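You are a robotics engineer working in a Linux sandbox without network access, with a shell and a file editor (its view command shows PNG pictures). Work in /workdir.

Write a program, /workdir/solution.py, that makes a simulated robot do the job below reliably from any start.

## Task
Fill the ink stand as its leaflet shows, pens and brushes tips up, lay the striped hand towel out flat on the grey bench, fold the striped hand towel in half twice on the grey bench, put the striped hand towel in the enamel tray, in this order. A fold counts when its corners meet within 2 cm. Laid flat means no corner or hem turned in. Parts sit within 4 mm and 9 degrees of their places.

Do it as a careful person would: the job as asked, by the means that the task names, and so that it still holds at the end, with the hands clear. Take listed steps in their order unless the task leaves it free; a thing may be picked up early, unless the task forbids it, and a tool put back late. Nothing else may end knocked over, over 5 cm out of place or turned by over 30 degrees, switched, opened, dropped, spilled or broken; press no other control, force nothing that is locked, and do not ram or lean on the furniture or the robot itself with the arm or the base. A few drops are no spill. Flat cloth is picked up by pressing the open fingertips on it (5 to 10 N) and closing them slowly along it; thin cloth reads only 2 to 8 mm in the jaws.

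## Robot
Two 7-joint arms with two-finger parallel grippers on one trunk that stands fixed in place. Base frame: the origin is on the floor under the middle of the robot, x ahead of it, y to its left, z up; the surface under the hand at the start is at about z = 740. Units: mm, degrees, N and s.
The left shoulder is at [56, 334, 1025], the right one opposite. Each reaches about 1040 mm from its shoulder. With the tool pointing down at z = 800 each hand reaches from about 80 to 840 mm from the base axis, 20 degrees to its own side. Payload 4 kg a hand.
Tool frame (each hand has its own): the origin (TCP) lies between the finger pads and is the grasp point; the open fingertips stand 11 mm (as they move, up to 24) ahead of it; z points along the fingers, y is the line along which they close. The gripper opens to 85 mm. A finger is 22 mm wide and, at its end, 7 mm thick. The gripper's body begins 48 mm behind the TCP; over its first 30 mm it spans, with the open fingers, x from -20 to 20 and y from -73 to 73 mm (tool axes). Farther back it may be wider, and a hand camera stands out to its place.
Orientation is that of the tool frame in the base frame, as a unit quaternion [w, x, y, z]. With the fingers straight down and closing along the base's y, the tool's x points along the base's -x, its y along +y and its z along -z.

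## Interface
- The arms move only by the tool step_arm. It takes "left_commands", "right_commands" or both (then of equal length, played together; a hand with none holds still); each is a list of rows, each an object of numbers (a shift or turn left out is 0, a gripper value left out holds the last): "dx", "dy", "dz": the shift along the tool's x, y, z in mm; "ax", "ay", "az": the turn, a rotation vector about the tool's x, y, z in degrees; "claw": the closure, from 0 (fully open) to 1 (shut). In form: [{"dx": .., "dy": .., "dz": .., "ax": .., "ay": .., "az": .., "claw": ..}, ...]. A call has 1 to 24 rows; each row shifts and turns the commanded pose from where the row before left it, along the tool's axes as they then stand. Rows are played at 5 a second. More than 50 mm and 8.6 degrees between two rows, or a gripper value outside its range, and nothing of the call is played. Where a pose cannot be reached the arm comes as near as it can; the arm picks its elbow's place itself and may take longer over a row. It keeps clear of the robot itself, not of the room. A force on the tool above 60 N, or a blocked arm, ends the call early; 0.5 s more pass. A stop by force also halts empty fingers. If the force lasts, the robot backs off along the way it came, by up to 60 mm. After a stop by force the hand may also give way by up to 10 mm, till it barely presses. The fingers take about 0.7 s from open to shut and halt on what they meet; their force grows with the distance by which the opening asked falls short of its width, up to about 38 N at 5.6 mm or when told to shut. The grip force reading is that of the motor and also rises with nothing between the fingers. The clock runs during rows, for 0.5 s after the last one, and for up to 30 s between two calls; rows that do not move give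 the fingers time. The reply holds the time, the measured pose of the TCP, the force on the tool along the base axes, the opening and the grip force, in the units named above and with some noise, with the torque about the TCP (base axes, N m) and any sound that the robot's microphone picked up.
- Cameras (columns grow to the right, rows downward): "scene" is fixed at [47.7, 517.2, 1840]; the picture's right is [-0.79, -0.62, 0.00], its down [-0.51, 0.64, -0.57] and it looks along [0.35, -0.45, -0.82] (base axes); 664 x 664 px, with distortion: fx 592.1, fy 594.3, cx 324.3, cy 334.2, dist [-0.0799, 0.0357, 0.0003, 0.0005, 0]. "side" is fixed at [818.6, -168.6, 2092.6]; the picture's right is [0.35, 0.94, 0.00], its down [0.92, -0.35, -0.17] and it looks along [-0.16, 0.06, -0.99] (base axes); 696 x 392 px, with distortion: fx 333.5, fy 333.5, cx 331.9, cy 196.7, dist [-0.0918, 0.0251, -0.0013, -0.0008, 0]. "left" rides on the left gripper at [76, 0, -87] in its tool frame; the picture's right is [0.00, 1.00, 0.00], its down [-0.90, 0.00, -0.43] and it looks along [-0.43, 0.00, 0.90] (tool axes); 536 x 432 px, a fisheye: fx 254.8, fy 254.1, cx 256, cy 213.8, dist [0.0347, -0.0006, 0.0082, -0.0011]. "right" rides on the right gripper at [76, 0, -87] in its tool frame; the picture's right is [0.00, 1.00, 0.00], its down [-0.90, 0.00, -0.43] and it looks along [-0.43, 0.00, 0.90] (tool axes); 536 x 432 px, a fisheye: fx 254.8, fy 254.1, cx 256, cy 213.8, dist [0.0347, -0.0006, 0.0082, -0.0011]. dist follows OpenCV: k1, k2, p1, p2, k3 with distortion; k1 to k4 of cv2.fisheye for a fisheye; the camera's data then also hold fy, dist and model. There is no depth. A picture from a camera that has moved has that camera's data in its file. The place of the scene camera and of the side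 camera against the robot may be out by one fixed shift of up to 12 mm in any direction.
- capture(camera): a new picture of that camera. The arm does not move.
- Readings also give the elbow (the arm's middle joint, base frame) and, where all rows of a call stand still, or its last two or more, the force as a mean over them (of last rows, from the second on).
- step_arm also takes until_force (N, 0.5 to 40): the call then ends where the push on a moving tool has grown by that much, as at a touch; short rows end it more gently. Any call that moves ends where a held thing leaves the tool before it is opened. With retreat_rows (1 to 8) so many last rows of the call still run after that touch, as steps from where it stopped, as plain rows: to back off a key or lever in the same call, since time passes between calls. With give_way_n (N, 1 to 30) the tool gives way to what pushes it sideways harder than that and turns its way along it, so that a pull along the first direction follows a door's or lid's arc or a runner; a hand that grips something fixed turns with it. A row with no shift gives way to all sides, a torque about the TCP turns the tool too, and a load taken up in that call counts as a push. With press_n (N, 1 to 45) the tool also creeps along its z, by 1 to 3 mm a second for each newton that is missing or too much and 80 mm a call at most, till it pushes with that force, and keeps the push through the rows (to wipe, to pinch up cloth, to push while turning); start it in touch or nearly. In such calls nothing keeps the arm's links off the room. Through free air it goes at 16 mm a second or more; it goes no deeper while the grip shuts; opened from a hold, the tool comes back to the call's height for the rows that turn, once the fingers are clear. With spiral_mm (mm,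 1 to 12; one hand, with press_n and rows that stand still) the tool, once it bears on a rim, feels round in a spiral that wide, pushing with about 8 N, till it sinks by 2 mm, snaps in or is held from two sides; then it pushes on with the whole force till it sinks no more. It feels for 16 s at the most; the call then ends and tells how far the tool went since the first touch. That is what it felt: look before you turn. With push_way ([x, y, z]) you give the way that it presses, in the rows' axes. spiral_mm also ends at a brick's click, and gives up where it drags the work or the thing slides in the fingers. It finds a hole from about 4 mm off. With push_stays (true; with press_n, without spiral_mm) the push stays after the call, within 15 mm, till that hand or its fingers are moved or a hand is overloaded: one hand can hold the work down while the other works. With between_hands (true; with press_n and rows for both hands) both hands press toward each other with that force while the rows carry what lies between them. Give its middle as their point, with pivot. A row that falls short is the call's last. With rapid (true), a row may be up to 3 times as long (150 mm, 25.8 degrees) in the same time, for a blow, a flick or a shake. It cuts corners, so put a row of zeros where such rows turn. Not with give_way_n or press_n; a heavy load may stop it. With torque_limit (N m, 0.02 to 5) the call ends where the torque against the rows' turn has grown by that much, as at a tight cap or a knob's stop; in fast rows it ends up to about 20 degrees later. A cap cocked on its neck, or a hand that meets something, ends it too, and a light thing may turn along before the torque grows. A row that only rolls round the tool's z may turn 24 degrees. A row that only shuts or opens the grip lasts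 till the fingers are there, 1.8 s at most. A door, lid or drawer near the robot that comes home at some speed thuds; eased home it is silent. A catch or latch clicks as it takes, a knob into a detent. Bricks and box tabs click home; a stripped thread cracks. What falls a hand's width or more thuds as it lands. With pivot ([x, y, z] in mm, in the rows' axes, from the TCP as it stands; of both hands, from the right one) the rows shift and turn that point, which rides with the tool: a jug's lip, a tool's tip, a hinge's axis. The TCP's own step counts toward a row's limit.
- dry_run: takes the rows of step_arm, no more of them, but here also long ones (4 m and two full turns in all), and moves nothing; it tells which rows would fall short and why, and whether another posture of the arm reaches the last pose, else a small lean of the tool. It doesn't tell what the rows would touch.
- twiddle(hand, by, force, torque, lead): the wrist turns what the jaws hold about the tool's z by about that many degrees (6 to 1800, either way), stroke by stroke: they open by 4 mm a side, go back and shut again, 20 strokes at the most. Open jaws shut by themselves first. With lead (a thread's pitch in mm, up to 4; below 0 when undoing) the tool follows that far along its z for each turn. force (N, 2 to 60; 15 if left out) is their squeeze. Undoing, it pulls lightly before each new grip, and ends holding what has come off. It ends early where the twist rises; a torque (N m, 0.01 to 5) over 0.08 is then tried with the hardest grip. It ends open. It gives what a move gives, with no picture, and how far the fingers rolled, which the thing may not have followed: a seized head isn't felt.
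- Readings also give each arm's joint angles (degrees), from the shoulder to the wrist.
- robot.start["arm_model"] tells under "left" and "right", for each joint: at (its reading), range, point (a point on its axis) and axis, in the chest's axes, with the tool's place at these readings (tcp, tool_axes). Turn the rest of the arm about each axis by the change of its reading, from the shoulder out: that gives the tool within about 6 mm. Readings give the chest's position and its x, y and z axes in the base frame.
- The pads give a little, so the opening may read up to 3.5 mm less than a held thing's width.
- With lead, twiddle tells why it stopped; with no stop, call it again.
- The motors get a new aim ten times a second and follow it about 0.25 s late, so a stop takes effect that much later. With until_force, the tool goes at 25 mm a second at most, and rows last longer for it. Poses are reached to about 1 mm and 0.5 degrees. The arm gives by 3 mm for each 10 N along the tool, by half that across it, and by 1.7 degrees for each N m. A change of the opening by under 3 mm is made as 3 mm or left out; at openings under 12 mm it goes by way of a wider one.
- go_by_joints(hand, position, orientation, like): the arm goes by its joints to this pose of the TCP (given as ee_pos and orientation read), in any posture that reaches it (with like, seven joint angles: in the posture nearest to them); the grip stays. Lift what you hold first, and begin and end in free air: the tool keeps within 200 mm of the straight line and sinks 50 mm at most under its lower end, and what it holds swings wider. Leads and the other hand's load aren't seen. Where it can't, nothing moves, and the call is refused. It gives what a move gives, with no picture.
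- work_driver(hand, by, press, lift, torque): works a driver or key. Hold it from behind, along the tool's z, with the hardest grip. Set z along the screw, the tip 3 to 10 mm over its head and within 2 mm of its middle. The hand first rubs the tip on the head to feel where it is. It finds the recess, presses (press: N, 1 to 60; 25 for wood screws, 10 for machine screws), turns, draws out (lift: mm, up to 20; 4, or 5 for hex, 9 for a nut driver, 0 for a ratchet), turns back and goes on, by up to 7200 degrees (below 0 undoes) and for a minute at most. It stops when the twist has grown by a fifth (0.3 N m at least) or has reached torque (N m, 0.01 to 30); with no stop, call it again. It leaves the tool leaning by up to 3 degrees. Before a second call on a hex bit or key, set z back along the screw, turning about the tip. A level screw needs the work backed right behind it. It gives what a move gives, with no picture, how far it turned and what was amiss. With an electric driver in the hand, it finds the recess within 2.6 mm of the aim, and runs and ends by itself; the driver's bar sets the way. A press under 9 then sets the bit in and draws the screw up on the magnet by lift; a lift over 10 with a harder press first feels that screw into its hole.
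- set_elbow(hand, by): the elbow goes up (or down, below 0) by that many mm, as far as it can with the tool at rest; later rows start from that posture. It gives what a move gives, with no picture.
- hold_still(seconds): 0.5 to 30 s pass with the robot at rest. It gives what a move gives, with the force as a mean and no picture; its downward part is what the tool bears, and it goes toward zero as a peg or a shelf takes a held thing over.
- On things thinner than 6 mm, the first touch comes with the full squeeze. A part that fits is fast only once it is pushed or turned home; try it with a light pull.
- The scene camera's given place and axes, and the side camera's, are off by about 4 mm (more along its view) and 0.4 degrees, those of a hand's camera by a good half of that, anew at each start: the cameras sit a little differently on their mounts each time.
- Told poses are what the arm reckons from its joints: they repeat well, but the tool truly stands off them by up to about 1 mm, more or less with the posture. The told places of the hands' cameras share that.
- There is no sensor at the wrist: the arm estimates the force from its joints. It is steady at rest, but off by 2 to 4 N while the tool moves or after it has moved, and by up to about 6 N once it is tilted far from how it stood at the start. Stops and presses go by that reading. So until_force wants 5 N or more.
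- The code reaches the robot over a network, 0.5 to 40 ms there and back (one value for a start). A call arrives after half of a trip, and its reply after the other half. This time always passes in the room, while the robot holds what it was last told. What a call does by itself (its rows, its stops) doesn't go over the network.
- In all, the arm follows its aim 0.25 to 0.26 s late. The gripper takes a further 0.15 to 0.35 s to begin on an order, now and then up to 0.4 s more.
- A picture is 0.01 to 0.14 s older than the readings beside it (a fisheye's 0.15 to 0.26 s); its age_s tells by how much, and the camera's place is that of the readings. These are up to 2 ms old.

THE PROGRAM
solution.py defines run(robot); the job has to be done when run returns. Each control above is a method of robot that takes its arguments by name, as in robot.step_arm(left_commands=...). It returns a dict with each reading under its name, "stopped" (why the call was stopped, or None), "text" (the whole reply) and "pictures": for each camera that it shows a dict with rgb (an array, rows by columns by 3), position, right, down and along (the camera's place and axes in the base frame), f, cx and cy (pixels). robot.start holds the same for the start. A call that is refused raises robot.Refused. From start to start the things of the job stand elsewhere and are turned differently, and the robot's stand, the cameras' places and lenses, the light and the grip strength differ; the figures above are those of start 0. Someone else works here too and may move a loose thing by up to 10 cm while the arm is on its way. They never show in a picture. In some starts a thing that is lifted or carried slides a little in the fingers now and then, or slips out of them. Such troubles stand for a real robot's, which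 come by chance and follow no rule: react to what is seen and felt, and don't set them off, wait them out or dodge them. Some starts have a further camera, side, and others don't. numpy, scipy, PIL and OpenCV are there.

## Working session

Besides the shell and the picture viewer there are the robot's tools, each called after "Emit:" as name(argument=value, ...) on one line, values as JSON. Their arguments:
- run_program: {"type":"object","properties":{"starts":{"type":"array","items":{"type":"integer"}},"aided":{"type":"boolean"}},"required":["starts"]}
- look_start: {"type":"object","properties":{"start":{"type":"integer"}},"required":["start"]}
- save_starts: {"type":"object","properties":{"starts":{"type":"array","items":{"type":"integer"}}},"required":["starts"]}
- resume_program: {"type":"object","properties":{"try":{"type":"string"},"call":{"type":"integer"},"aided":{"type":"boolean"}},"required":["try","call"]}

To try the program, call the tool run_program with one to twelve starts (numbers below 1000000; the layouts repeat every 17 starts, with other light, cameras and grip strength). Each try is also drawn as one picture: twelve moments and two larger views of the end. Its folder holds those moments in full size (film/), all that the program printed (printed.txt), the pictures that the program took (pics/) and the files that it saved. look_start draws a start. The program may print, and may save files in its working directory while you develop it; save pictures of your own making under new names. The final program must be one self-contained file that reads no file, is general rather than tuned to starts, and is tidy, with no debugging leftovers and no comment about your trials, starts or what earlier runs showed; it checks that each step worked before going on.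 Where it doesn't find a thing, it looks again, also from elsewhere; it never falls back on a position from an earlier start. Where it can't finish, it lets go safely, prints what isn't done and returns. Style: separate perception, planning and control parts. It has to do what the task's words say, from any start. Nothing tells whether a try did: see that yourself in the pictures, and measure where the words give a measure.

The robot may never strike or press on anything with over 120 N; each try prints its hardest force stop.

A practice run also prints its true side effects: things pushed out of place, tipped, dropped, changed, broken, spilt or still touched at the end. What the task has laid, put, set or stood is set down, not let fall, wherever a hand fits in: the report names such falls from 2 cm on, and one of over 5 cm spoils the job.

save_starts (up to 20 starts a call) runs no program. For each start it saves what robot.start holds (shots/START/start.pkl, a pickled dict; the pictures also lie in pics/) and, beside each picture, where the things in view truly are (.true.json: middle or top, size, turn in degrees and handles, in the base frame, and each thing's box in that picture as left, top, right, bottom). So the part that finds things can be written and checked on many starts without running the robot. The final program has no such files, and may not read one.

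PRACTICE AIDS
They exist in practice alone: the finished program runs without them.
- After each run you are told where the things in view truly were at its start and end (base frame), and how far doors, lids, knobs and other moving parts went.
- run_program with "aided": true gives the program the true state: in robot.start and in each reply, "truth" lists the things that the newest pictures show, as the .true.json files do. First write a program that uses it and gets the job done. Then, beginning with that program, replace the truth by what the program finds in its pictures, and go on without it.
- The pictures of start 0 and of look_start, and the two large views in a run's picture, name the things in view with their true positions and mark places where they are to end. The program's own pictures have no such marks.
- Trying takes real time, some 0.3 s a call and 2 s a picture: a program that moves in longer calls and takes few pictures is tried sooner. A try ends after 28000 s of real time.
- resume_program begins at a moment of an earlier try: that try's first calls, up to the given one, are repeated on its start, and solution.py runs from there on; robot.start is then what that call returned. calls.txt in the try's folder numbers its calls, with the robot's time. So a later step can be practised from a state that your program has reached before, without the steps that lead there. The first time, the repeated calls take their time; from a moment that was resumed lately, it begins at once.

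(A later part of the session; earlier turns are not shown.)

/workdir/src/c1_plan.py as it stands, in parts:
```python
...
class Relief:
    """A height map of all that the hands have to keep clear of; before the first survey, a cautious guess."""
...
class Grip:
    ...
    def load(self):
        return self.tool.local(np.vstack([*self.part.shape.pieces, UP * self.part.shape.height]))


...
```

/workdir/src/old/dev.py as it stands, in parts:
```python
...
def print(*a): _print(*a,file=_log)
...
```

View /workdir/v/a.png

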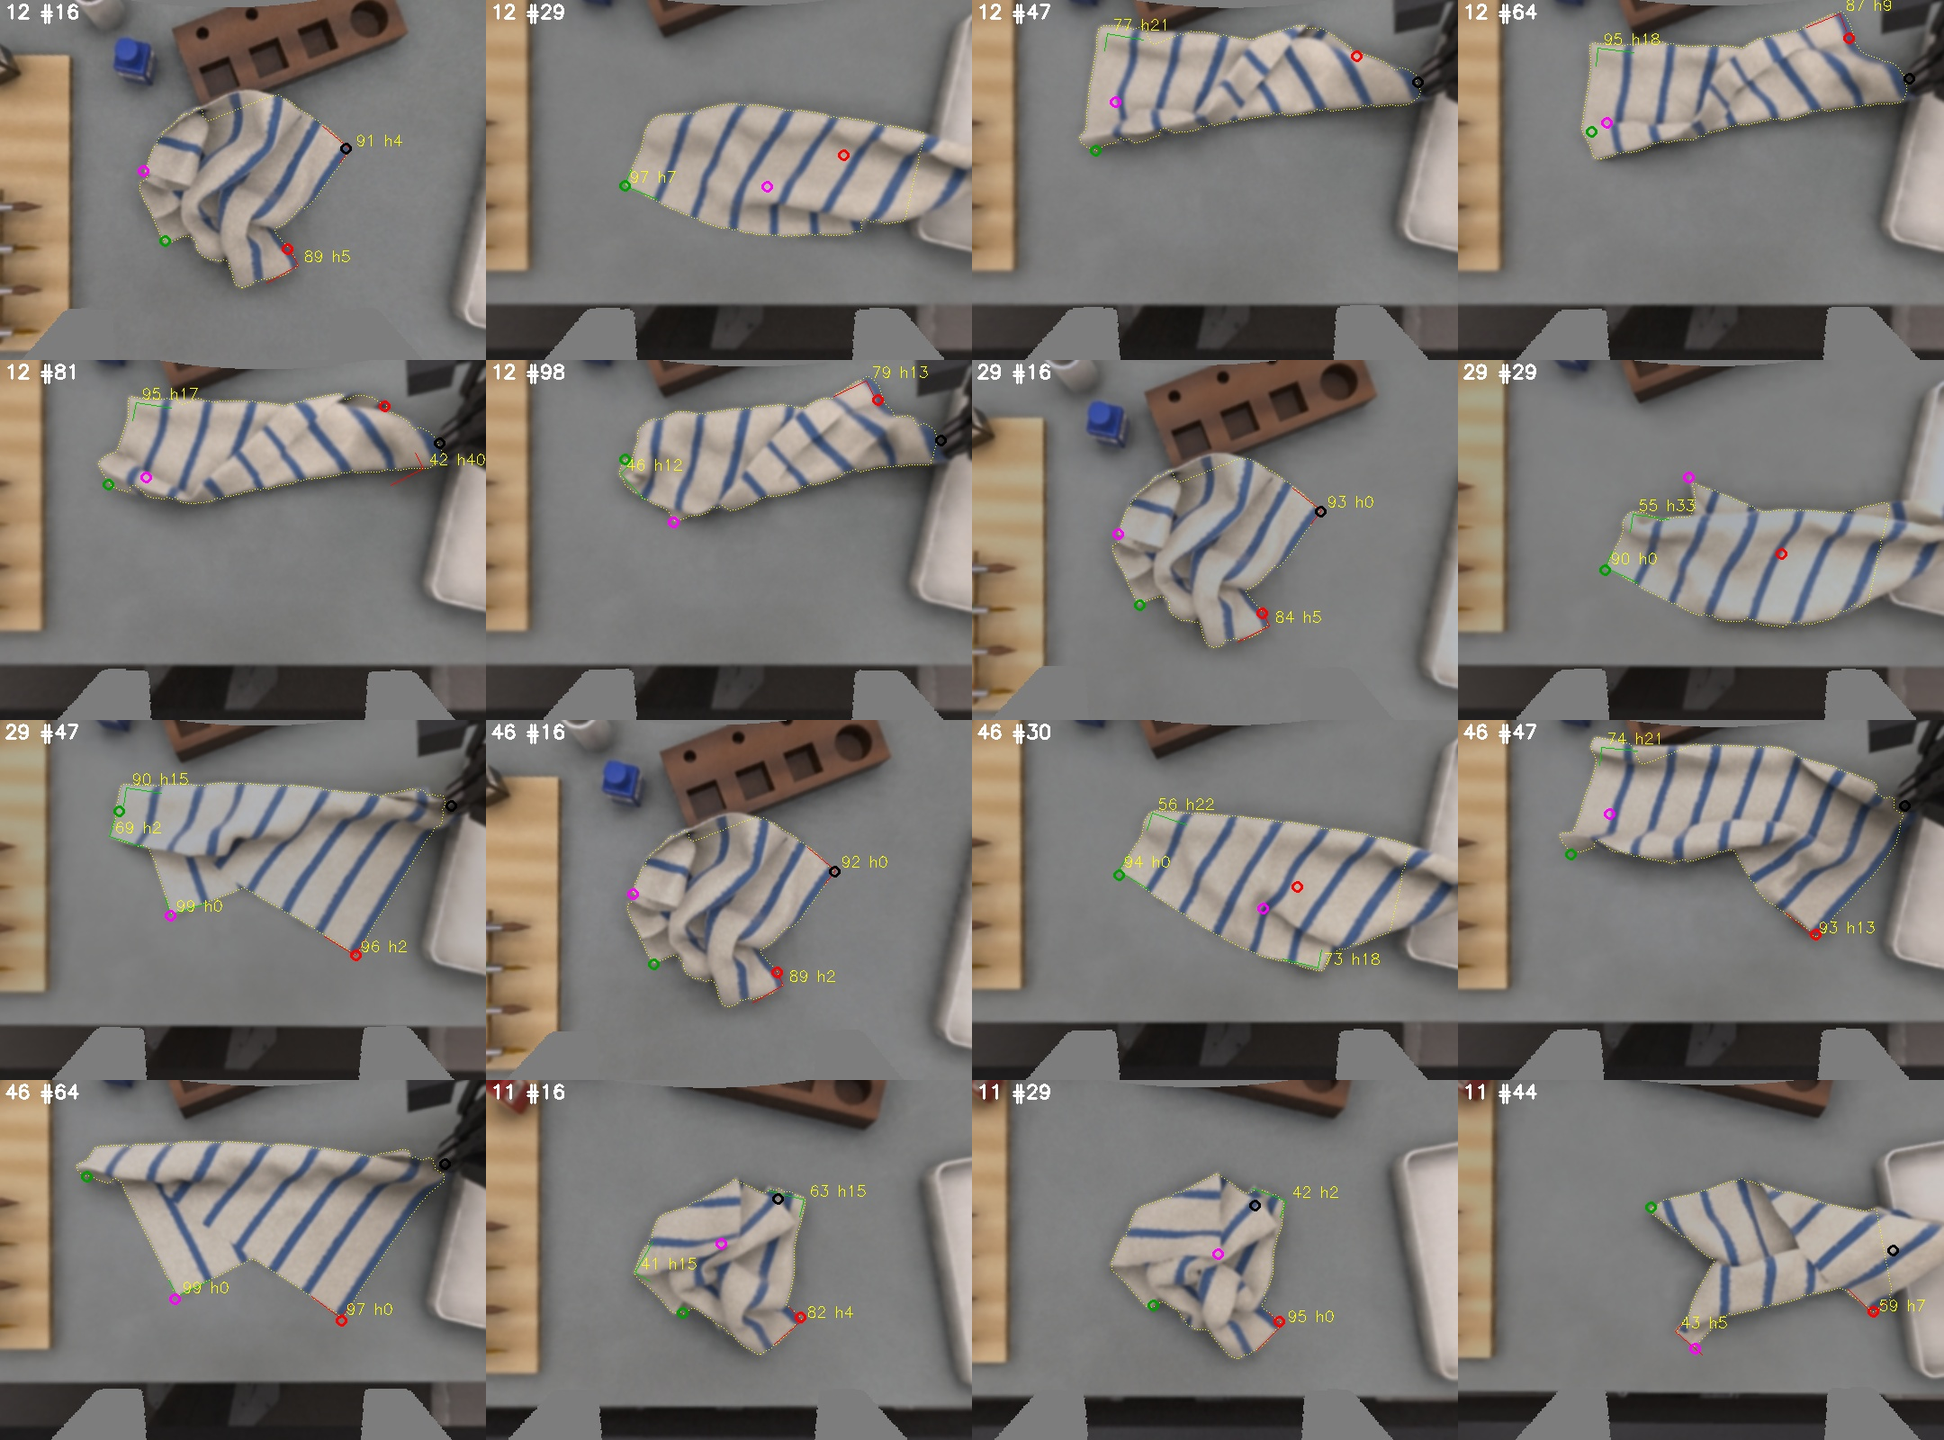

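```bash
cd /workdir && python3 - <<'E'
import glob,pickle,numpy as np
for d in sorted(glob.glob('runs/02[012]_*')):
    best=None
    for f in glob.glob(d+'/cap*.pkl'):
        r=pickle.load(open(f,'rb'))
        for t in r['truth'] or []:
            if 'own_corners' in t and 'towel' in t['name']:
                c=np.array(t['own_corners']); 
                if best is None or t['lies_open']>best[0]: best=(t['lies_open'],[round(float(np.linalg.norm(c[i]-c[j]))) for i,j in ((0,1),(2,3),(0,3),(1,2))],c.tolist())
    if best and best[0]>0.85: print(d,best)
E
for s in 28 15 32; do echo "=== $s"; grep '^\*' runs/022_start$s/log.txt | grep -E 'inspect|took|drawn|stretched' | cut -c1-190 | head -14; done; grep -A14 'laid 0 30' runs/022_start32/log.txt | cut -c1-170 | head -24
```

```text
runs/020_start15 (0.98, [348, 355, 252, 249], [[582.0, -201.0, 746.0], [561.0, 146.0, 756.0], [312.0, 144.0, 741.0], [330.0, -211.0, 742.0]])
runs/021_start11 (0.98, [329, 354, 245, 224], [[455.0, -269.0, 754.0], [451.0, 60.0, 770.0], [233.0, 105.0, 745.0], [211.0, -248.0, 747.0]])
runs/021_start12 (0.9, [352, 326, 242, 228], [[284.0, -334.0, 741.0], [269.0, 18.0, 745.0], [496.0, 33.0, 741.0], [522.0, -292.0, 741.0]])
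runs/021_start28 (1.0, [357, 350, 258, 251], [[199.0, -266.0, 741.0], [220.0, 90.0, 741.0], [471.0, 78.0, 744.0], [457.0, -272.0, 741.0]])
runs/021_start29 (0.89, [353, 342, 211, 195], [[279.0, -341.0, 741.0], [261.0, 12.0, 741.0], [455.0, 16.0, 755.0], [489.0, -324.0, 754.0]])
runs/021_start32 (0.97, [343, 357, 250, 252], [[578.0, -211.0, 741.0], [572.0, 132.0, 741.0], [320.0, 141.0, 741.0], [328.0, -216.0, 742.0]])
runs/021_start46 (0.92, [334, 357, 195, 242], [[462.0, -310.0, 743.0], [491.0, 23.0, 741.0], [249.0, 30.0, 745.0], [268.0, -326.0, 741.0]])
runs/022_start15 (1.0, [351, 354, 254, 258], [[313.0, -217.0, 742.0], [305.0, 134.0, 742.0], [563.0, 140.0, 741.0], [567.0, -214.0, 741.0]])
runs/022_start28 (1.0, [351, 356, 257, 258], [[216.0, -275.0, 744.0], [211.0, 76.0, 741.0], [469.0, 85.0, 741.0], [473.0, -271.0, 741.0]])
runs/022_start32 (1.0, [350, 354, 254, 259], [[309.0, -210.0, 741.0], [311.0, 140.0, 741.0], [570.0, 141.0, 741.0], [563.0, -213.0, 741.0]])
=== 28
* #17 t31 inspect right area 0.27 S0.83 h3 f30 c0:3 C0.62 h13 f36 FALSE | open 0.26 top 81 z [ 2  1 81  1]
* #22 t44 took {'right': (1.7, (30.0, 1.0))} r->c0:36 | open 0.26 top 54 z [ 1  1 54  1]
* #24 t53 drawn | open 0.42 top 75 z [36  1  4 13]
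* #32 t68 inspect left area 0.44 C0.98 h0 f78 c1:2 C0.79 h2 f50 FALSE | open 0.43 top 76 z [37  1  4 13]
* #39 t89 took {'left': (2.3, (78.0, 1.0))} l->c1:22 | open 0.4 top 76 z [37  1  4 15]
* #42 t96 stretched 324.0 | open 0.11 top 299 z [252 272  75  72]
* #57 t124 inspect right area 1.05 C1.00 h0 f78 c2:4 S0.94 h5 f78 c0:0 C0.93 h0 f78 c1:4 S0.84 h0 f78 c3:4 | open 0.99 top 5 z [4 1 1 1]
* #65 t148 took {'left': (2.3, (78.0, 1.0)), 'right': (2.3, (78.0, 1.0))} l->c1:19 r->c0:20 | open 0.91 top 27 z [1 1 1 1]
* #68 t153 stretched 345.2 | open 0.08 top 300 z [270 272  74  78]
* #84 t187 inspect right area 1.05 C0.99 h0 f78 c2:5 S0.97 h0 f78 c0:2 C0.94 h0 f78 c1:4 S0.85 h0 f78 c3:4 | open 1.0 top 5 z [3 1 1 1]
* #91 t214 took {'left': (2.3, (78.0, 1.0)), 'right': (2.3, (78.0, 1.0))} l->c1:19 r->c0:16 | open 0.92 top 28 z [3 1 1 1]
* #94 t220 stretched 350.3 | open 0.08 top 301 z [273 272  74  79]
* #110 t253 inspect right area 1.05 C0.99 h0 f78 c2:4 S0.96 h0 f78 c0:2 C0.92 h0 f78 c1:5 S0.86 h0 f78 c3:4 | open 1.0 top 6 z [4 1 1 1]
=== 15
* #16 t27 inspect right area 0.26 S0.98 h0 f42 c0:3 C0.47 h8 f22 FALSE C0.46 h17 f52 FALSE | open 0.26 top 58 z [ 3  1 47 38]
* #21 t42 took {'right': (0.0, (42.0, 1.0))} r->c0:46 | open 0.28 top 44 z [ 2  1 40 30]
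* #29 t52 inspect right area 0.28 S0.99 h0 f32 c0:3 S0.47 h2 f78 c3:2 | open 0.28 top 44 z [ 2  1 40 30]
* #35 t72 took {'right': (1.9, (32.0, 1.0))} r->c0:30 | open 0.27 top 45 z [ 9  1 39 24]
* #37 t80 drawn | open 0.36 top 88 z [36  3  1  1]
* #43 t87 inspect left area 0.36 C0.97 h0 f78 c1:6 C0.52 h0 f6 c2:5 | open 0.37 top 88 z [36  3  1  1]
* #49 t100 took {'left': (2.5, (6.0, -1.0))} l->c2:17 | open 0.36 top 88 z [36  3  1  1]
* #52 t110 stretched 417.4 | open 0.18 top 304 z [262 142 268 124]
* #61 t125 inspect left area 0.57 C0.99 h0 f78 c1:7 S0.86 h0 f78 c3:2 | open 0.5 top 52 z [29  3  3  7]
* #67 t142 took {'left': (2.5, (78.0, 1.0))} l->c1:20 | open 0.48 top 52 z [29  1  5  7]
* #70 t148 stretched 325.5 | open 0.1 top 301 z [262 272  77  99]
* #85 t176 inspect right area 1.04 C0.98 h2 f78 c1:5 C0.98 h0 f78 c2:5 S0.96 h0 f78 c0:4 S0.93 h0 f78 c3:2 | open 1.0 top 6 z [1 2 1 1]
* #92 t197 took {'left': (2.5, (78.0, 1.0)), 'right': (2.5, (78.0, 1.0))} l->c1:17 r->c0:23 | open 0.9 top 28 z [1 1 1 1]
* #95 t203 stretched 336.4 | open 0.07 top 301 z [275 272  75  78]
=== 32
* #16 t26 inspect right area 0.25 S0.98 h0 f40 c0:4 C0.48 h8 f28 FALSE C0.47 h15 f44 FALSE | open 0.26 top 58 z [ 3  1 47 38]
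* #22 t47 took {'right': (2.5, (40.0, 1.0))} r->c0:35 | open 0.26 top 44 z [18  1 39 37]
* #24 t56 drawn | open 0.33 top 84 z [59  4  7  1]
* #30 t63 inspect left area 0.31 C0.83 h8 f78 c1:2 C0.41 h15 f16 c2:3 S0.40 h18 f50 FALSE | open 0.33 top 84 z [59  4  7  1]
* #36 t83 took {'left': (2.5, (78.0, 1.0))} l->c1:19 | open 0.32 top 84 z [59  1  6  1]
* #39 t90 stretched 312.4 | open 0.11 top 301 z [298 273  75 102]
* #54 t118 inspect right area 1.15 C0.95 h0 f78 c2:4 S0.95 h0 f78 c3:3 S0.82 h0 f78 c0:2 C0.82 h0 f78 c1:6 | open 1.0 top 6 z [1 1 1 1]
* #60 t136 took {'left': (0.0, (78.0, -1.0)), 'right': (2.5, (78.0, -1.0))} l->c2:32 r->c3:22 | open 0.97 top 25 z [1 1 1 1]
* #71 t151 inspect right area 1.03 C0.99 h0 f78 c2:4 S0.96 h0 f78 c0:3 C0.85 h0 f78 c1:5 S0.79 h0 f78 c3:5 | open 0.99 top 12 z [1 1 1 1]
* #78 t175 took {'left': (2.5, (78.0, 1.0)), 'right': (2.5, (78.0, 1.0))} l->c1:18 r->c0:24 | open 0.91 top 28 z [1 1 1 1]
* #81 t180 stretched 333.3 | open 0.07 top 300 z [275 272  74  76]
* #97 t213 inspect right area 1.04 C0.99 h0 f78 c2:5 S0.97 h0 f78 c3:5 C0.93 h0 f78 c1:5 S0.91 h0 f78 c0:4 | open 1.0 top 5 z [1 1 1 1]
* #103 t235 took {'left': (2.5, (78.0, -1.0)), 'right': (2.5, (78.0, -1.0))} l->c2:19 r->c3:22 | open 0.91 top 24 z [1 1 1 1]
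* #106 t241 stretched 334.7 | open 0.07 top 300 z [ 78  77 270 268]
* #40 t95 laid 0 30.0 [0, 2] [  9  32 -30 139  49  19   6] | open 0.82 top 30 z [24 -3  1  1]
  #41 t97 L 4 [268.9 124.5 776.6] w34.4 F [-1.1  1.2  0.8]  
  #41 t97 R 4 [ 269.6 -191.3  777.2] w34.4 F [-1.  -1.2  0.2]  
* #41 t97 opened | open 0.67 top 6 z [-95 -79   1   1]
  #42 t98 L 3 [269.1 124.6 821.9] w34.4 F [-0.2  2.8 -0.4]  
  #42 t98 R 3 [ 269.2 -191.1  822.7] w34.4 F [-2.5 -0.8  0. ]  
* #42 t98 released | open 0.68 top 6 z [-95 -80   1   1]
  #43 t100 L 4 [419.4  98.6 807.4] w0.0 F [-1.8  1.2  0.7]  
  #43 t100 R 4 [ 420.8 -165.2  808.8] w0.0 F [-2.9 -0.3  1.4]  
  #44 t103 L 1 [421.   98.7 767.5] w0.0 F [0.6 1.3 1.2] {'until_force': 8.0} 
  #44 t103 R 1 [ 420.5 -165.   769.1] w0.0 F [-3.  -0.9  0.8] {'until_force': 8.0} 
  #45 t104 L 3 [421.   98.9 765.4] w0.0 F [0.7 4.7 5.1] {'press_n': 6.0} 
  #45 t104 R 3 [ 421.1 -164.8  765.5] w0.0 F [-2.6 -1.6  5.6] {'press_n': 6.0} 
* #45 t104 pressed | open 0.69 top 6 z [-95 -80   1   1]
  #46 t107 L 10 [516.9  97.4 765.3] w0.0 F [-0.8  3.2  5.3] {'press_n': 6.0} 
```

```bash
cd /workdir
grep -n "towel\|Towel" src/e2_stand.py; grep -n "TRAY" src/b2_things.py; grep -n "def find_tray" -A22 src/b2_things.py; grep -n "def find_towel" -A14 src/b2_things.py; grep -n "def level_frame" -A4 src/*.py;  grep -n "def footprint" -A4 src/*.py
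```

```text
16:            elif towel_in_the_way(self.scene):
17:                self.move_towel_aside()
29:    def move_towel_aside(self):
31:        relief, (place, along) = Relief(scene), towel_siding(scene)
32:        for handle in towel_handles(scene):
35:            solid = Relief(scene, towel=False)
111:        """Look for a part where it was; then survey again, from elsewhere, and under the towel."""
113:            if attempt == 2 and self.scene.towel is not None:
114:                self.move_towel_aside()
151:            solid = Relief(scene, without=part, towel=False)
9:TRAY_SIZE = np.array([240.0, 190.0])
10:TRAY_TOP = BENCH_Z + 25.0
11:TRAY_FLOOR = BENCH_Z + 4.0
213:            return level_frame(middle, TRAY_TOP, angle)
206:def find_tray(plan, hidden=None):
207-    """The tray's rim, from its broad white floor."""
208-    white = coloured(plan, "white") if hidden is None else coloured(plan, "white") & ~hidden
209-    white = closed(white, 10 / plan.cell) & ~grown(coloured(plan, "stripe"), 6 / plan.cell)
210-    for piece in blobs(opened(white, 28 / plan.cell), 22000 / plan.cell ** 2):
211-        middle, angle, length, width = plan.rectangle(piece)
212-        if 205 < length < 275 and 160 < width < 225:
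213-            return level_frame(middle, TRAY_TOP, angle)
214-    return None
215-
216-
217-def find_towel(plan, hidden):
218-    """The mask of the towel: the cream and blue patch that has the most stripes."""
219-    stripes = coloured(plan, "stripe") & ~hidden
220-    cloth = (coloured(plan, "cream") | stripes | coloured(plan, "white")) & ~hidden
221-    pieces = blobs(opened(closed(cloth, 4 / plan.cell), 4 / plan.cell), 3000 / plan.cell ** 2)
222-    best = max(pieces, key=lambda piece: (piece & stripes).sum(), default=None)
223-    if best is None or plan.area(best & stripes) < 200:
224-        return None
225-    return ndimage.binary_fill_holes(best)
226-
227-
228-def whiteness(tones):
217:def find_towel(plan, hidden):
218-    """The mask of the towel: the cream and blue patch that has the most stripes."""
219-    stripes = coloured(plan, "stripe") & ~hidden
220-    cloth = (coloured(plan, "cream") | stripes | coloured(plan, "white")) & ~hidden
221-    pieces = blobs(opened(closed(cloth, 4 / plan.cell), 4 / plan.cell), 3000 / plan.cell ** 2)
222-    best = max(pieces, key=lambda piece: (piece & stripes).sum(), default=None)
223-    if best is None or plan.area(best & stripes) < 200:
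224-        return None
225-    return ndimage.binary_fill_holes(best)
226-
227-
228-def whiteness(tones):
229-    return tones[..., 0] - np.maximum(0.0, tones[..., 1] - 0.1) - np.maximum(0.0, -tones[..., 2] - 0.07)
230-
231-
src/b2_things.py:81:def level_frame(xy, z, yaw):
src/b2_things.py-82-    return Pose(at(xy, z), turn_z(yaw))
src/b2_things.py-83-
src/b2_things.py-84-
src/b2_things.py-85-def footprint(frame, size):
src/b2_things.py:85:def footprint(frame, size):
src/b2_things.py-86-    return frame.place(np.array([[1, 1, 0], [-1, 1, 0], [-1, -1, 0], [1, -1, 0]]) * at(np.asarray(size) / 2, 0))[:, :2]
src/b2_things.py-87-
src/b2_things.py-88-
src/b2_things.py-89-def tilt_of(pose):
```

```bash
cd /workdir && cat src/e2_stand.py
```

```text
class StandFiller:
    """The first step: every part into its seat, in the leaflet's order."""

    def __init__(self, worker):
        self.worker, self.hands = worker, worker.hands
        self.calibrated = False

    @property
    def scene(self):
        return self.worker.scene

    def run(self):
        for attempt in range(4):
            if self.scene.stand is None and attempt:
                self.worker.survey(aside=40.0 * (-1) ** attempt)
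            elif towel_in_the_way(self.scene):
                self.move_towel_aside()
        if self.scene.stand is None:
            raise Unfinished("the ink stand was not found")
        self.calibrate()
        for _ in range(3):
            for part in PARTS:
                if part not in self.scene.seated:
                    self.seat(part)
            if self.check():
                return
        raise Unfinished("not in the ink stand: " + ", ".join(part.name for part in PARTS if part not in self.scene.seated))

    def move_towel_aside(self):
        worker, hands, scene = self.worker, self.hands, self.scene
        relief, (place, along) = Relief(scene), towel_siding(scene)
        for handle in towel_handles(scene):
            facings = [heading(at(handle, 0.0) - shoulder("right")) + turned for turned in (0.0, 45.0, -45.0, 90.0, -90.0)]
            tools = [Pose(at(handle, BENCH_Z + 28.0), tool_axes(facing)) for facing in facings]
            solid = Relief(scene, towel=False)
            tool = max(tools, key=lambda tool: min(4.0, solid.clearance(tool, hand_points(45.0))))
            if not (reachable("right", tool) and worker.travel("right", tool.at_height(BENCH_Z + 115.0), relief, opening=40.0)):
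                continue
            hands.move("right", tool.at_height(BENCH_Z + 45.0), until_force=8.0)
            if hands.pose("right").point[2] < BENCH_Z + 56.0 and worker.pinch({"right": tool}, 40.0):
                high = BENCH_Z + 430.0
                over = Pose(at(place - along * 15.0, high), tool_axes(heading(at(place, 0.0) - shoulder("right"))))
                if hands.move("right", tool.at_height(high), over, step=25.0) is None:
                    hands.move("right", over.at_height(BENCH_Z + 200.0), Pose(at(place + along * 35.0, BENCH_Z + 55.0), over.axes), step=25.0)
                break
            hands.move("right", tool.at_height(BENCH_Z + 115.0), opening=40.0)
        hands.stay(["right"], 2, opening=55.0)
        worker.survey()

    def find_stand_in(self, view):
        """Fit the stand in one view, from where it was or else from where its colour shows."""
        rough = find_stand(Plan.around([view], self.scene.stand.point, 260.0, STAND_TOP, 2.0))
        fits = [fit_stand([view], start) for start in (self.scene.stand, rough) if start is not None]
        stand, _, agreeing = max(fits, key=lambda fit: fit[2])
        return stand if agreeing > 0.22 else None

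    def look_at_stand(self, load=None):
        """Update the stand's frame from a close look; return that view, or None."""
        for higher in (0.0, 90.0, 40.0):
            stand = self.scene.stand
            view = self.worker.look_down("right", stand.point, 215.0 + higher, Relief(self.scene), facing=stand.yaw, load=load)
            found = self.find_stand_in(view) if view else None
            if found is not None:
                self.scene.stand = found
                if distance(found.point, stand.point) < 30.0:
                    return view
        return None

    def calibrate(self):
        """Find how the right camera sits on its mount, from views of the empty stand."""
        worker = self.worker
        for _ in range(3):
            first = self.look_at_stand()
            stand, relief = self.scene.stand, Relief(self.scene)
            views = [first] + [worker.look_down("right", stand.place(shift), height, relief, facing=stand.yaw + turned)
                               for shift, height, turned in (((-10, 0, 0), 215.0, 90.0), ((-20, 0, 0), 300.0, 0.0), ((-15, -20, 0), 230.0, -75.0))]
            stand, error, agreeing = fit_stand([view for view in views if view is not None], stand, calibrate=True)
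            note("calibrate", stand, error, agreeing)
            if agreeing > 0.3:
                self.scene.stand, worker.mount_error["right"] = stand, error
                return

    def examine(self, part, spot):
        """The frame of a part near `spot`, from two close looks; None if it does not show there."""
        worker, relief = self.worker, Relief(self.scene)
        for _ in range(3):
            hand = "right" if distance(spot, shoulder("right")) < 690.0 else "left"
            options = {"facing": 90.0, "tilts": (25.0, 10.0, 0.0)} if part.shape is PEN and hand == "right" else {}
            first = worker.look_down(hand, spot, 225.0, relief, **options)
            if first is None:
                return None
            spots = loose_spots(part, [first], self.scene, spot - 140.0, spot + 140.0)
            seen = min(spots[:2], key=lambda other: distance(other, spot), default=spot)
            if distance(seen, spot) > 35.0:
                spot = seen
                continue
            beside = Pose(first.tool.point + first.tool.axes[:, 0] * 60.0, first.tool.axes)
            if not (reachable(hand, beside) and relief.clearance(beside, hand_points(85.0)) > 15.0):
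                beside = first.tool.shifted(-first.tool.axes[:, 0] * 45.0 + UP * 25.0)
            self.hands.move(hand, beside)
            frame = fit_part(part, [first, worker.look(hand)], seen)
            note("examine", part, frame)
            if frame is not None:
                self.scene.spots[part] = [frame.place(UP * min(part.shape.height / 2, PEN_SHAFT / 2))[:2]]
                return frame
            if not spots:
                return None
        return None

    def locate(self, part):
        """Look for a part where it was; then survey again, from elsewhere, and under the towel."""
        for attempt in range(4):
            if attempt == 2 and self.scene.towel is not None:
                self.move_towel_aside()
            elif attempt:
                stand = self.scene.stand
                self.worker.survey(aside=(0.0, 45.0, -45.0)[attempt - 1])
                self.scene.stand = self.scene.stand or stand
            for spot in list(self.scene.spots.get(part, []))[:3]:
                frame = self.examine(part, spot)
                if frame is not None:
                    return frame
        return None

    def seat(self, part):
        """Take a part to its seat. One that lies badly, or is out of the right hand's reach, is first set down anew."""
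        for _ in range(9):
            frame = self.locate(part)
            if frame is None:
                return
            scene, middle = self.scene, frame.place(UP * part.shape.height / 2)
            if tilt_of(frame) < 8.0 and np.linalg.norm(frame.point - scene.seat_of(part).point) < 7.0:
                scene.seated.add(part)
                return
            relief, floor = Relief(scene, without=part), scene.floor_under(middle)
            if tilt_of(frame) < 45.0 and part.shape is not PEN:
                floors = {scene.floor_under(middle + at(way(angle) * 19.0, 0.0)) for angle in range(0, 360, 45)}
                level = len(floors) == 1 and tilt_of(frame) < 5.0
                if level and abs(frame.point[2] - floor) < 9.0:
                    frame = frame.at_height(floor)
                choices = [(standing_grips("right", part), "seat" if level else "stand"), (standing_grips("left", part), "stand")]
            else:
                frame = on_its_side(frame)
                if part.shape is PEN and abs(tilt_of(frame) - 90.0) < 3.0:
                    frame = frame.at_height(min((BENCH_Z + 6.0, BOARD_TOP + 6.0, BOARD_TOP + 15.0, frame.point[2] + 0.0),
                                                key=lambda z: abs(z - frame.point[2]) or 4.0))
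                choices = [(lying_grips("right", part, frame, floor, True), "seat" if part.shape is PEN else "stand")]
                if part.shape is not PEN:
                    choices.append((lying_grips("left", part, frame, floor, True), "stand"))
                choices += [(lying_grips(hand, part, frame, floor, False), "lay") for hand in ("right", "left")]
            solid = Relief(scene, without=part, towel=False)
            plans = ((best_grip(grips, frame, heights, least), then)
                     for heights, least in ((relief, -1.0), (solid, -1.0), (solid, -30.0)) for grips, then in choices)
            grip, then = next((plan for plan in plans if plan[0] is not None), (None, None))
            note("plan", part, grip and grip.hand, then)
            if grip is None:
                return
            if not self.pick(grip, frame, relief):
                continue
            if then == "seat" and self.insert(grip):
                scene.seated.add(part)
                return
            self.set_down(grip, lying=then == "lay" or part.shape is PEN)

    def holds(self, grip):
        """Whether the part is between the fingers as it was gripped."""
        width = grip.part.shape.width
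        return width - 3.5 < self.hands.opening(grip.hand) < width + 3.5

    def pick(self, grip, frame, relief):
        hands, hand, tool = self.hands, grip.hand, grip.tool_for(frame)
        above = tool.shifted(UP * (25.0 if grip.part.shape is PEN else 42.0))
        if not self.worker.travel(hand, above, relief, opening=grip.opening, then=[tool]):
            return False
        hands.move(hand, tool, until_force=9.0)
        if hands.pose(hand).point[2] < tool.point[2] + 6.0:
            grip.tool = Pose(frame.local(hands.aim[hand].point), grip.tool.axes)
            hands.stay([hand], 3, opening=0.0)
            if self.holds(grip):
                hands.move(hand, tool.shifted(UP * 14.0), step=14.0)
                if self.holds(grip):
                    return True
        hands.stay([hand], 2, opening=grip.opening)
        hands.move(hand, above.shifted(UP * 20.0))
        return False

    def let_go(self, grip):
        """Open a little and leave the part without brushing it."""
        hands, hand = self.hands, grip.hand
        hands.stay([hand], 3, opening=grip.part.shape.width + 13.0)
        tool = hands.aim[hand]
        upright = tilt_of(grip.part_in(tool)) < 45.0
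        back = -tool.axes[:, 2] * 48.0 if upright else UP * 45.0
        hands.move(hand, tool.shifted(back), step=16.0)

    def set_down(self, grip, lying):
        """Put the held part on a bare place of the bench, by touch, as it may have slid in the fingers."""
        hands, hand, part = self.hands, grip.hand, grip.part
        relief, tried = Relief(self.scene, without=part), []
        load = np.vstack([grip.load, grip.load - hands.aim[hand].axes.T @ UP * 15.0])
        for _ in range(4):
            self.scene.spots[part] = [hands.pose(hand).point[:2]]
            if hands.opening(hand) < 2.0:
                return
            frame = resting_place(grip, relief, hands.aim[hand].point, BENCH_Z + part.shape.width / 2, lying, tried)
            if frame is None:
                break
            tool = grip.tool_for(frame)
            tried.append(frame.place(UP * min(part.shape.height, PEN_SHAFT) / 2)[:2])
            if self.worker.travel(hand, tool.shifted(UP * 38.0), relief, load, then=[tool]) and hands.opening(hand) > 2.0:
                self.scene.spots[part] = [tried[-1]]
                break
        hands.move(hand, hands.aim[hand].at_height(BENCH_Z + 5.0), until_force=6.0)
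        self.let_go(grip)

    def insert(self, grip):
        """Lower the held part into its seat; tell whether it is in."""
        hands, hand, part = self.hands, grip.hand, grip.part
        for _ in range(3):
            if not self.holds(grip) or self.look_at_stand(grip.load) is None or not self.holds(grip):
                return False
            relief = Relief(self.scene, without=part)
            frame = seating_frame(grip, self.scene, relief, hands.opening(hand))
            if frame is None:
                return False
            seated = grip.tool_for(frame)
            beside = self.scene.stand.axes[:, 1] * (17.0 if part.shape is PEN else 0.0)
            over = seated.shifted(beside + UP * (STAND_TOP - SEAT_Z + 12.0))
            if not (self.worker.travel(hand, over, relief, grip.load, then=[seated]) and self.holds(grip)):
                return False
            sunk = self.lower_pen(grip, frame) if part.shape is PEN else self.lower_bottle(grip, seated)
            if sunk:
                self.let_go(grip)
                note("seated", part)
                return True
            hands.move(hand, hands.aim[hand].shifted(UP * 30.0), step=15.0)
            hands.forget_press([hand])
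        return False

    def press_down(self, hand, force, **options):
        self.hands.stay([hand], 3, press_n=force, push_way=(self.hands.aim[hand].axes.T @ -UP).tolist(), **options)

    def lower_bottle(self, grip, seated):
        """One that lands on the rim is eased in by a spiral. One that has slid in the fingers is home higher up."""
        hands, hand = self.hands, grip.hand
        hands.move(hand, seated.shifted(-UP * 5.0), until_force=6.0)
        landed = hands.pose(hand).point[2]
        note("touch", grip.part, landed - seated.point[2])
        if self.holds(grip) and landed > seated.point[2] + 7.0:
            self.press_down(hand, 9.0, spiral_mm=5.0)
            note("spiral", grip.part, hands.pose(hand).point[2] - seated.point[2])
        return hands.pose(hand).point[2] < max(seated.point[2] + 13.0, landed - 13.0)

    def lower_pen(self, grip, frame):
        """Stand the pen beside its hole, so that one picture shows both on one level, then shift it by what that shows."""
        hands, hand, part = self.hands, grip.hand, grip.part
        if hands.move(hand, hands.aim[hand].shifted(-UP * 20.0), until_force=6.0) is None:
            return False
        note("touch", part, STAND_TOP - grip.part_in(hands.pose(hand)).point[2])
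        view = self.worker.look(hand)
        foot, hole = find_foot(view, part, grip.part_in(view.tool).point), find_hole(view, frame.point)
        note("sight", part, foot is not None and foot - grip.part_in(view.tool).point, hole is not None and hole - frame.point, float(find_hole.score))
        if foot is None or hole is None:
            return False
        on_rim = Pose(view.tool.point + hole - foot, hands.aim[hand].axes)
        hands.move(hand, hands.aim[hand].shifted(UP * 7.0), on_rim.shifted(UP * 7.0), on_rim.shifted(UP * 4.0), step=9.0)
        note("touch", part, "over")
        hands.move(hand, on_rim.shifted(-UP * 25.0), until_force=6.0)
        note("touch", part, on_rim.point[2] - hands.pose(hand).point[2])
        if self.holds(grip) and 1.5 < on_rim.point[2] - hands.pose(hand).point[2] < 16.0:
            self.press_down(hand, 11.0)
            note("spiral", part, on_rim.point[2] - hands.pose(hand).point[2])
        return on_rim.point[2] - hands.pose(hand).point[2] > 13.0

    def check(self):
        """Look at the filled stand from its front; whatever does not show in its seat is no longer counted in."""
        scene = self.scene
        self.look_at_stand()
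        view = self.worker.look_down("right", scene.stand.place([-75.0, 0.0, 0.0]), 330.0, Relief(scene), facing=scene.stand.yaw, tilts=(20.0, 10.0, 0.0))
        for part in list(scene.seated):
            if view is not None and not shows_seated(view, scene, part):
                note("not seated", part)
                scene.seated.discard(part)
                scene.spots[part] = [scene.seat_of(part).point[:2]]
        return len(scene.seated) == len(PARTS)
```

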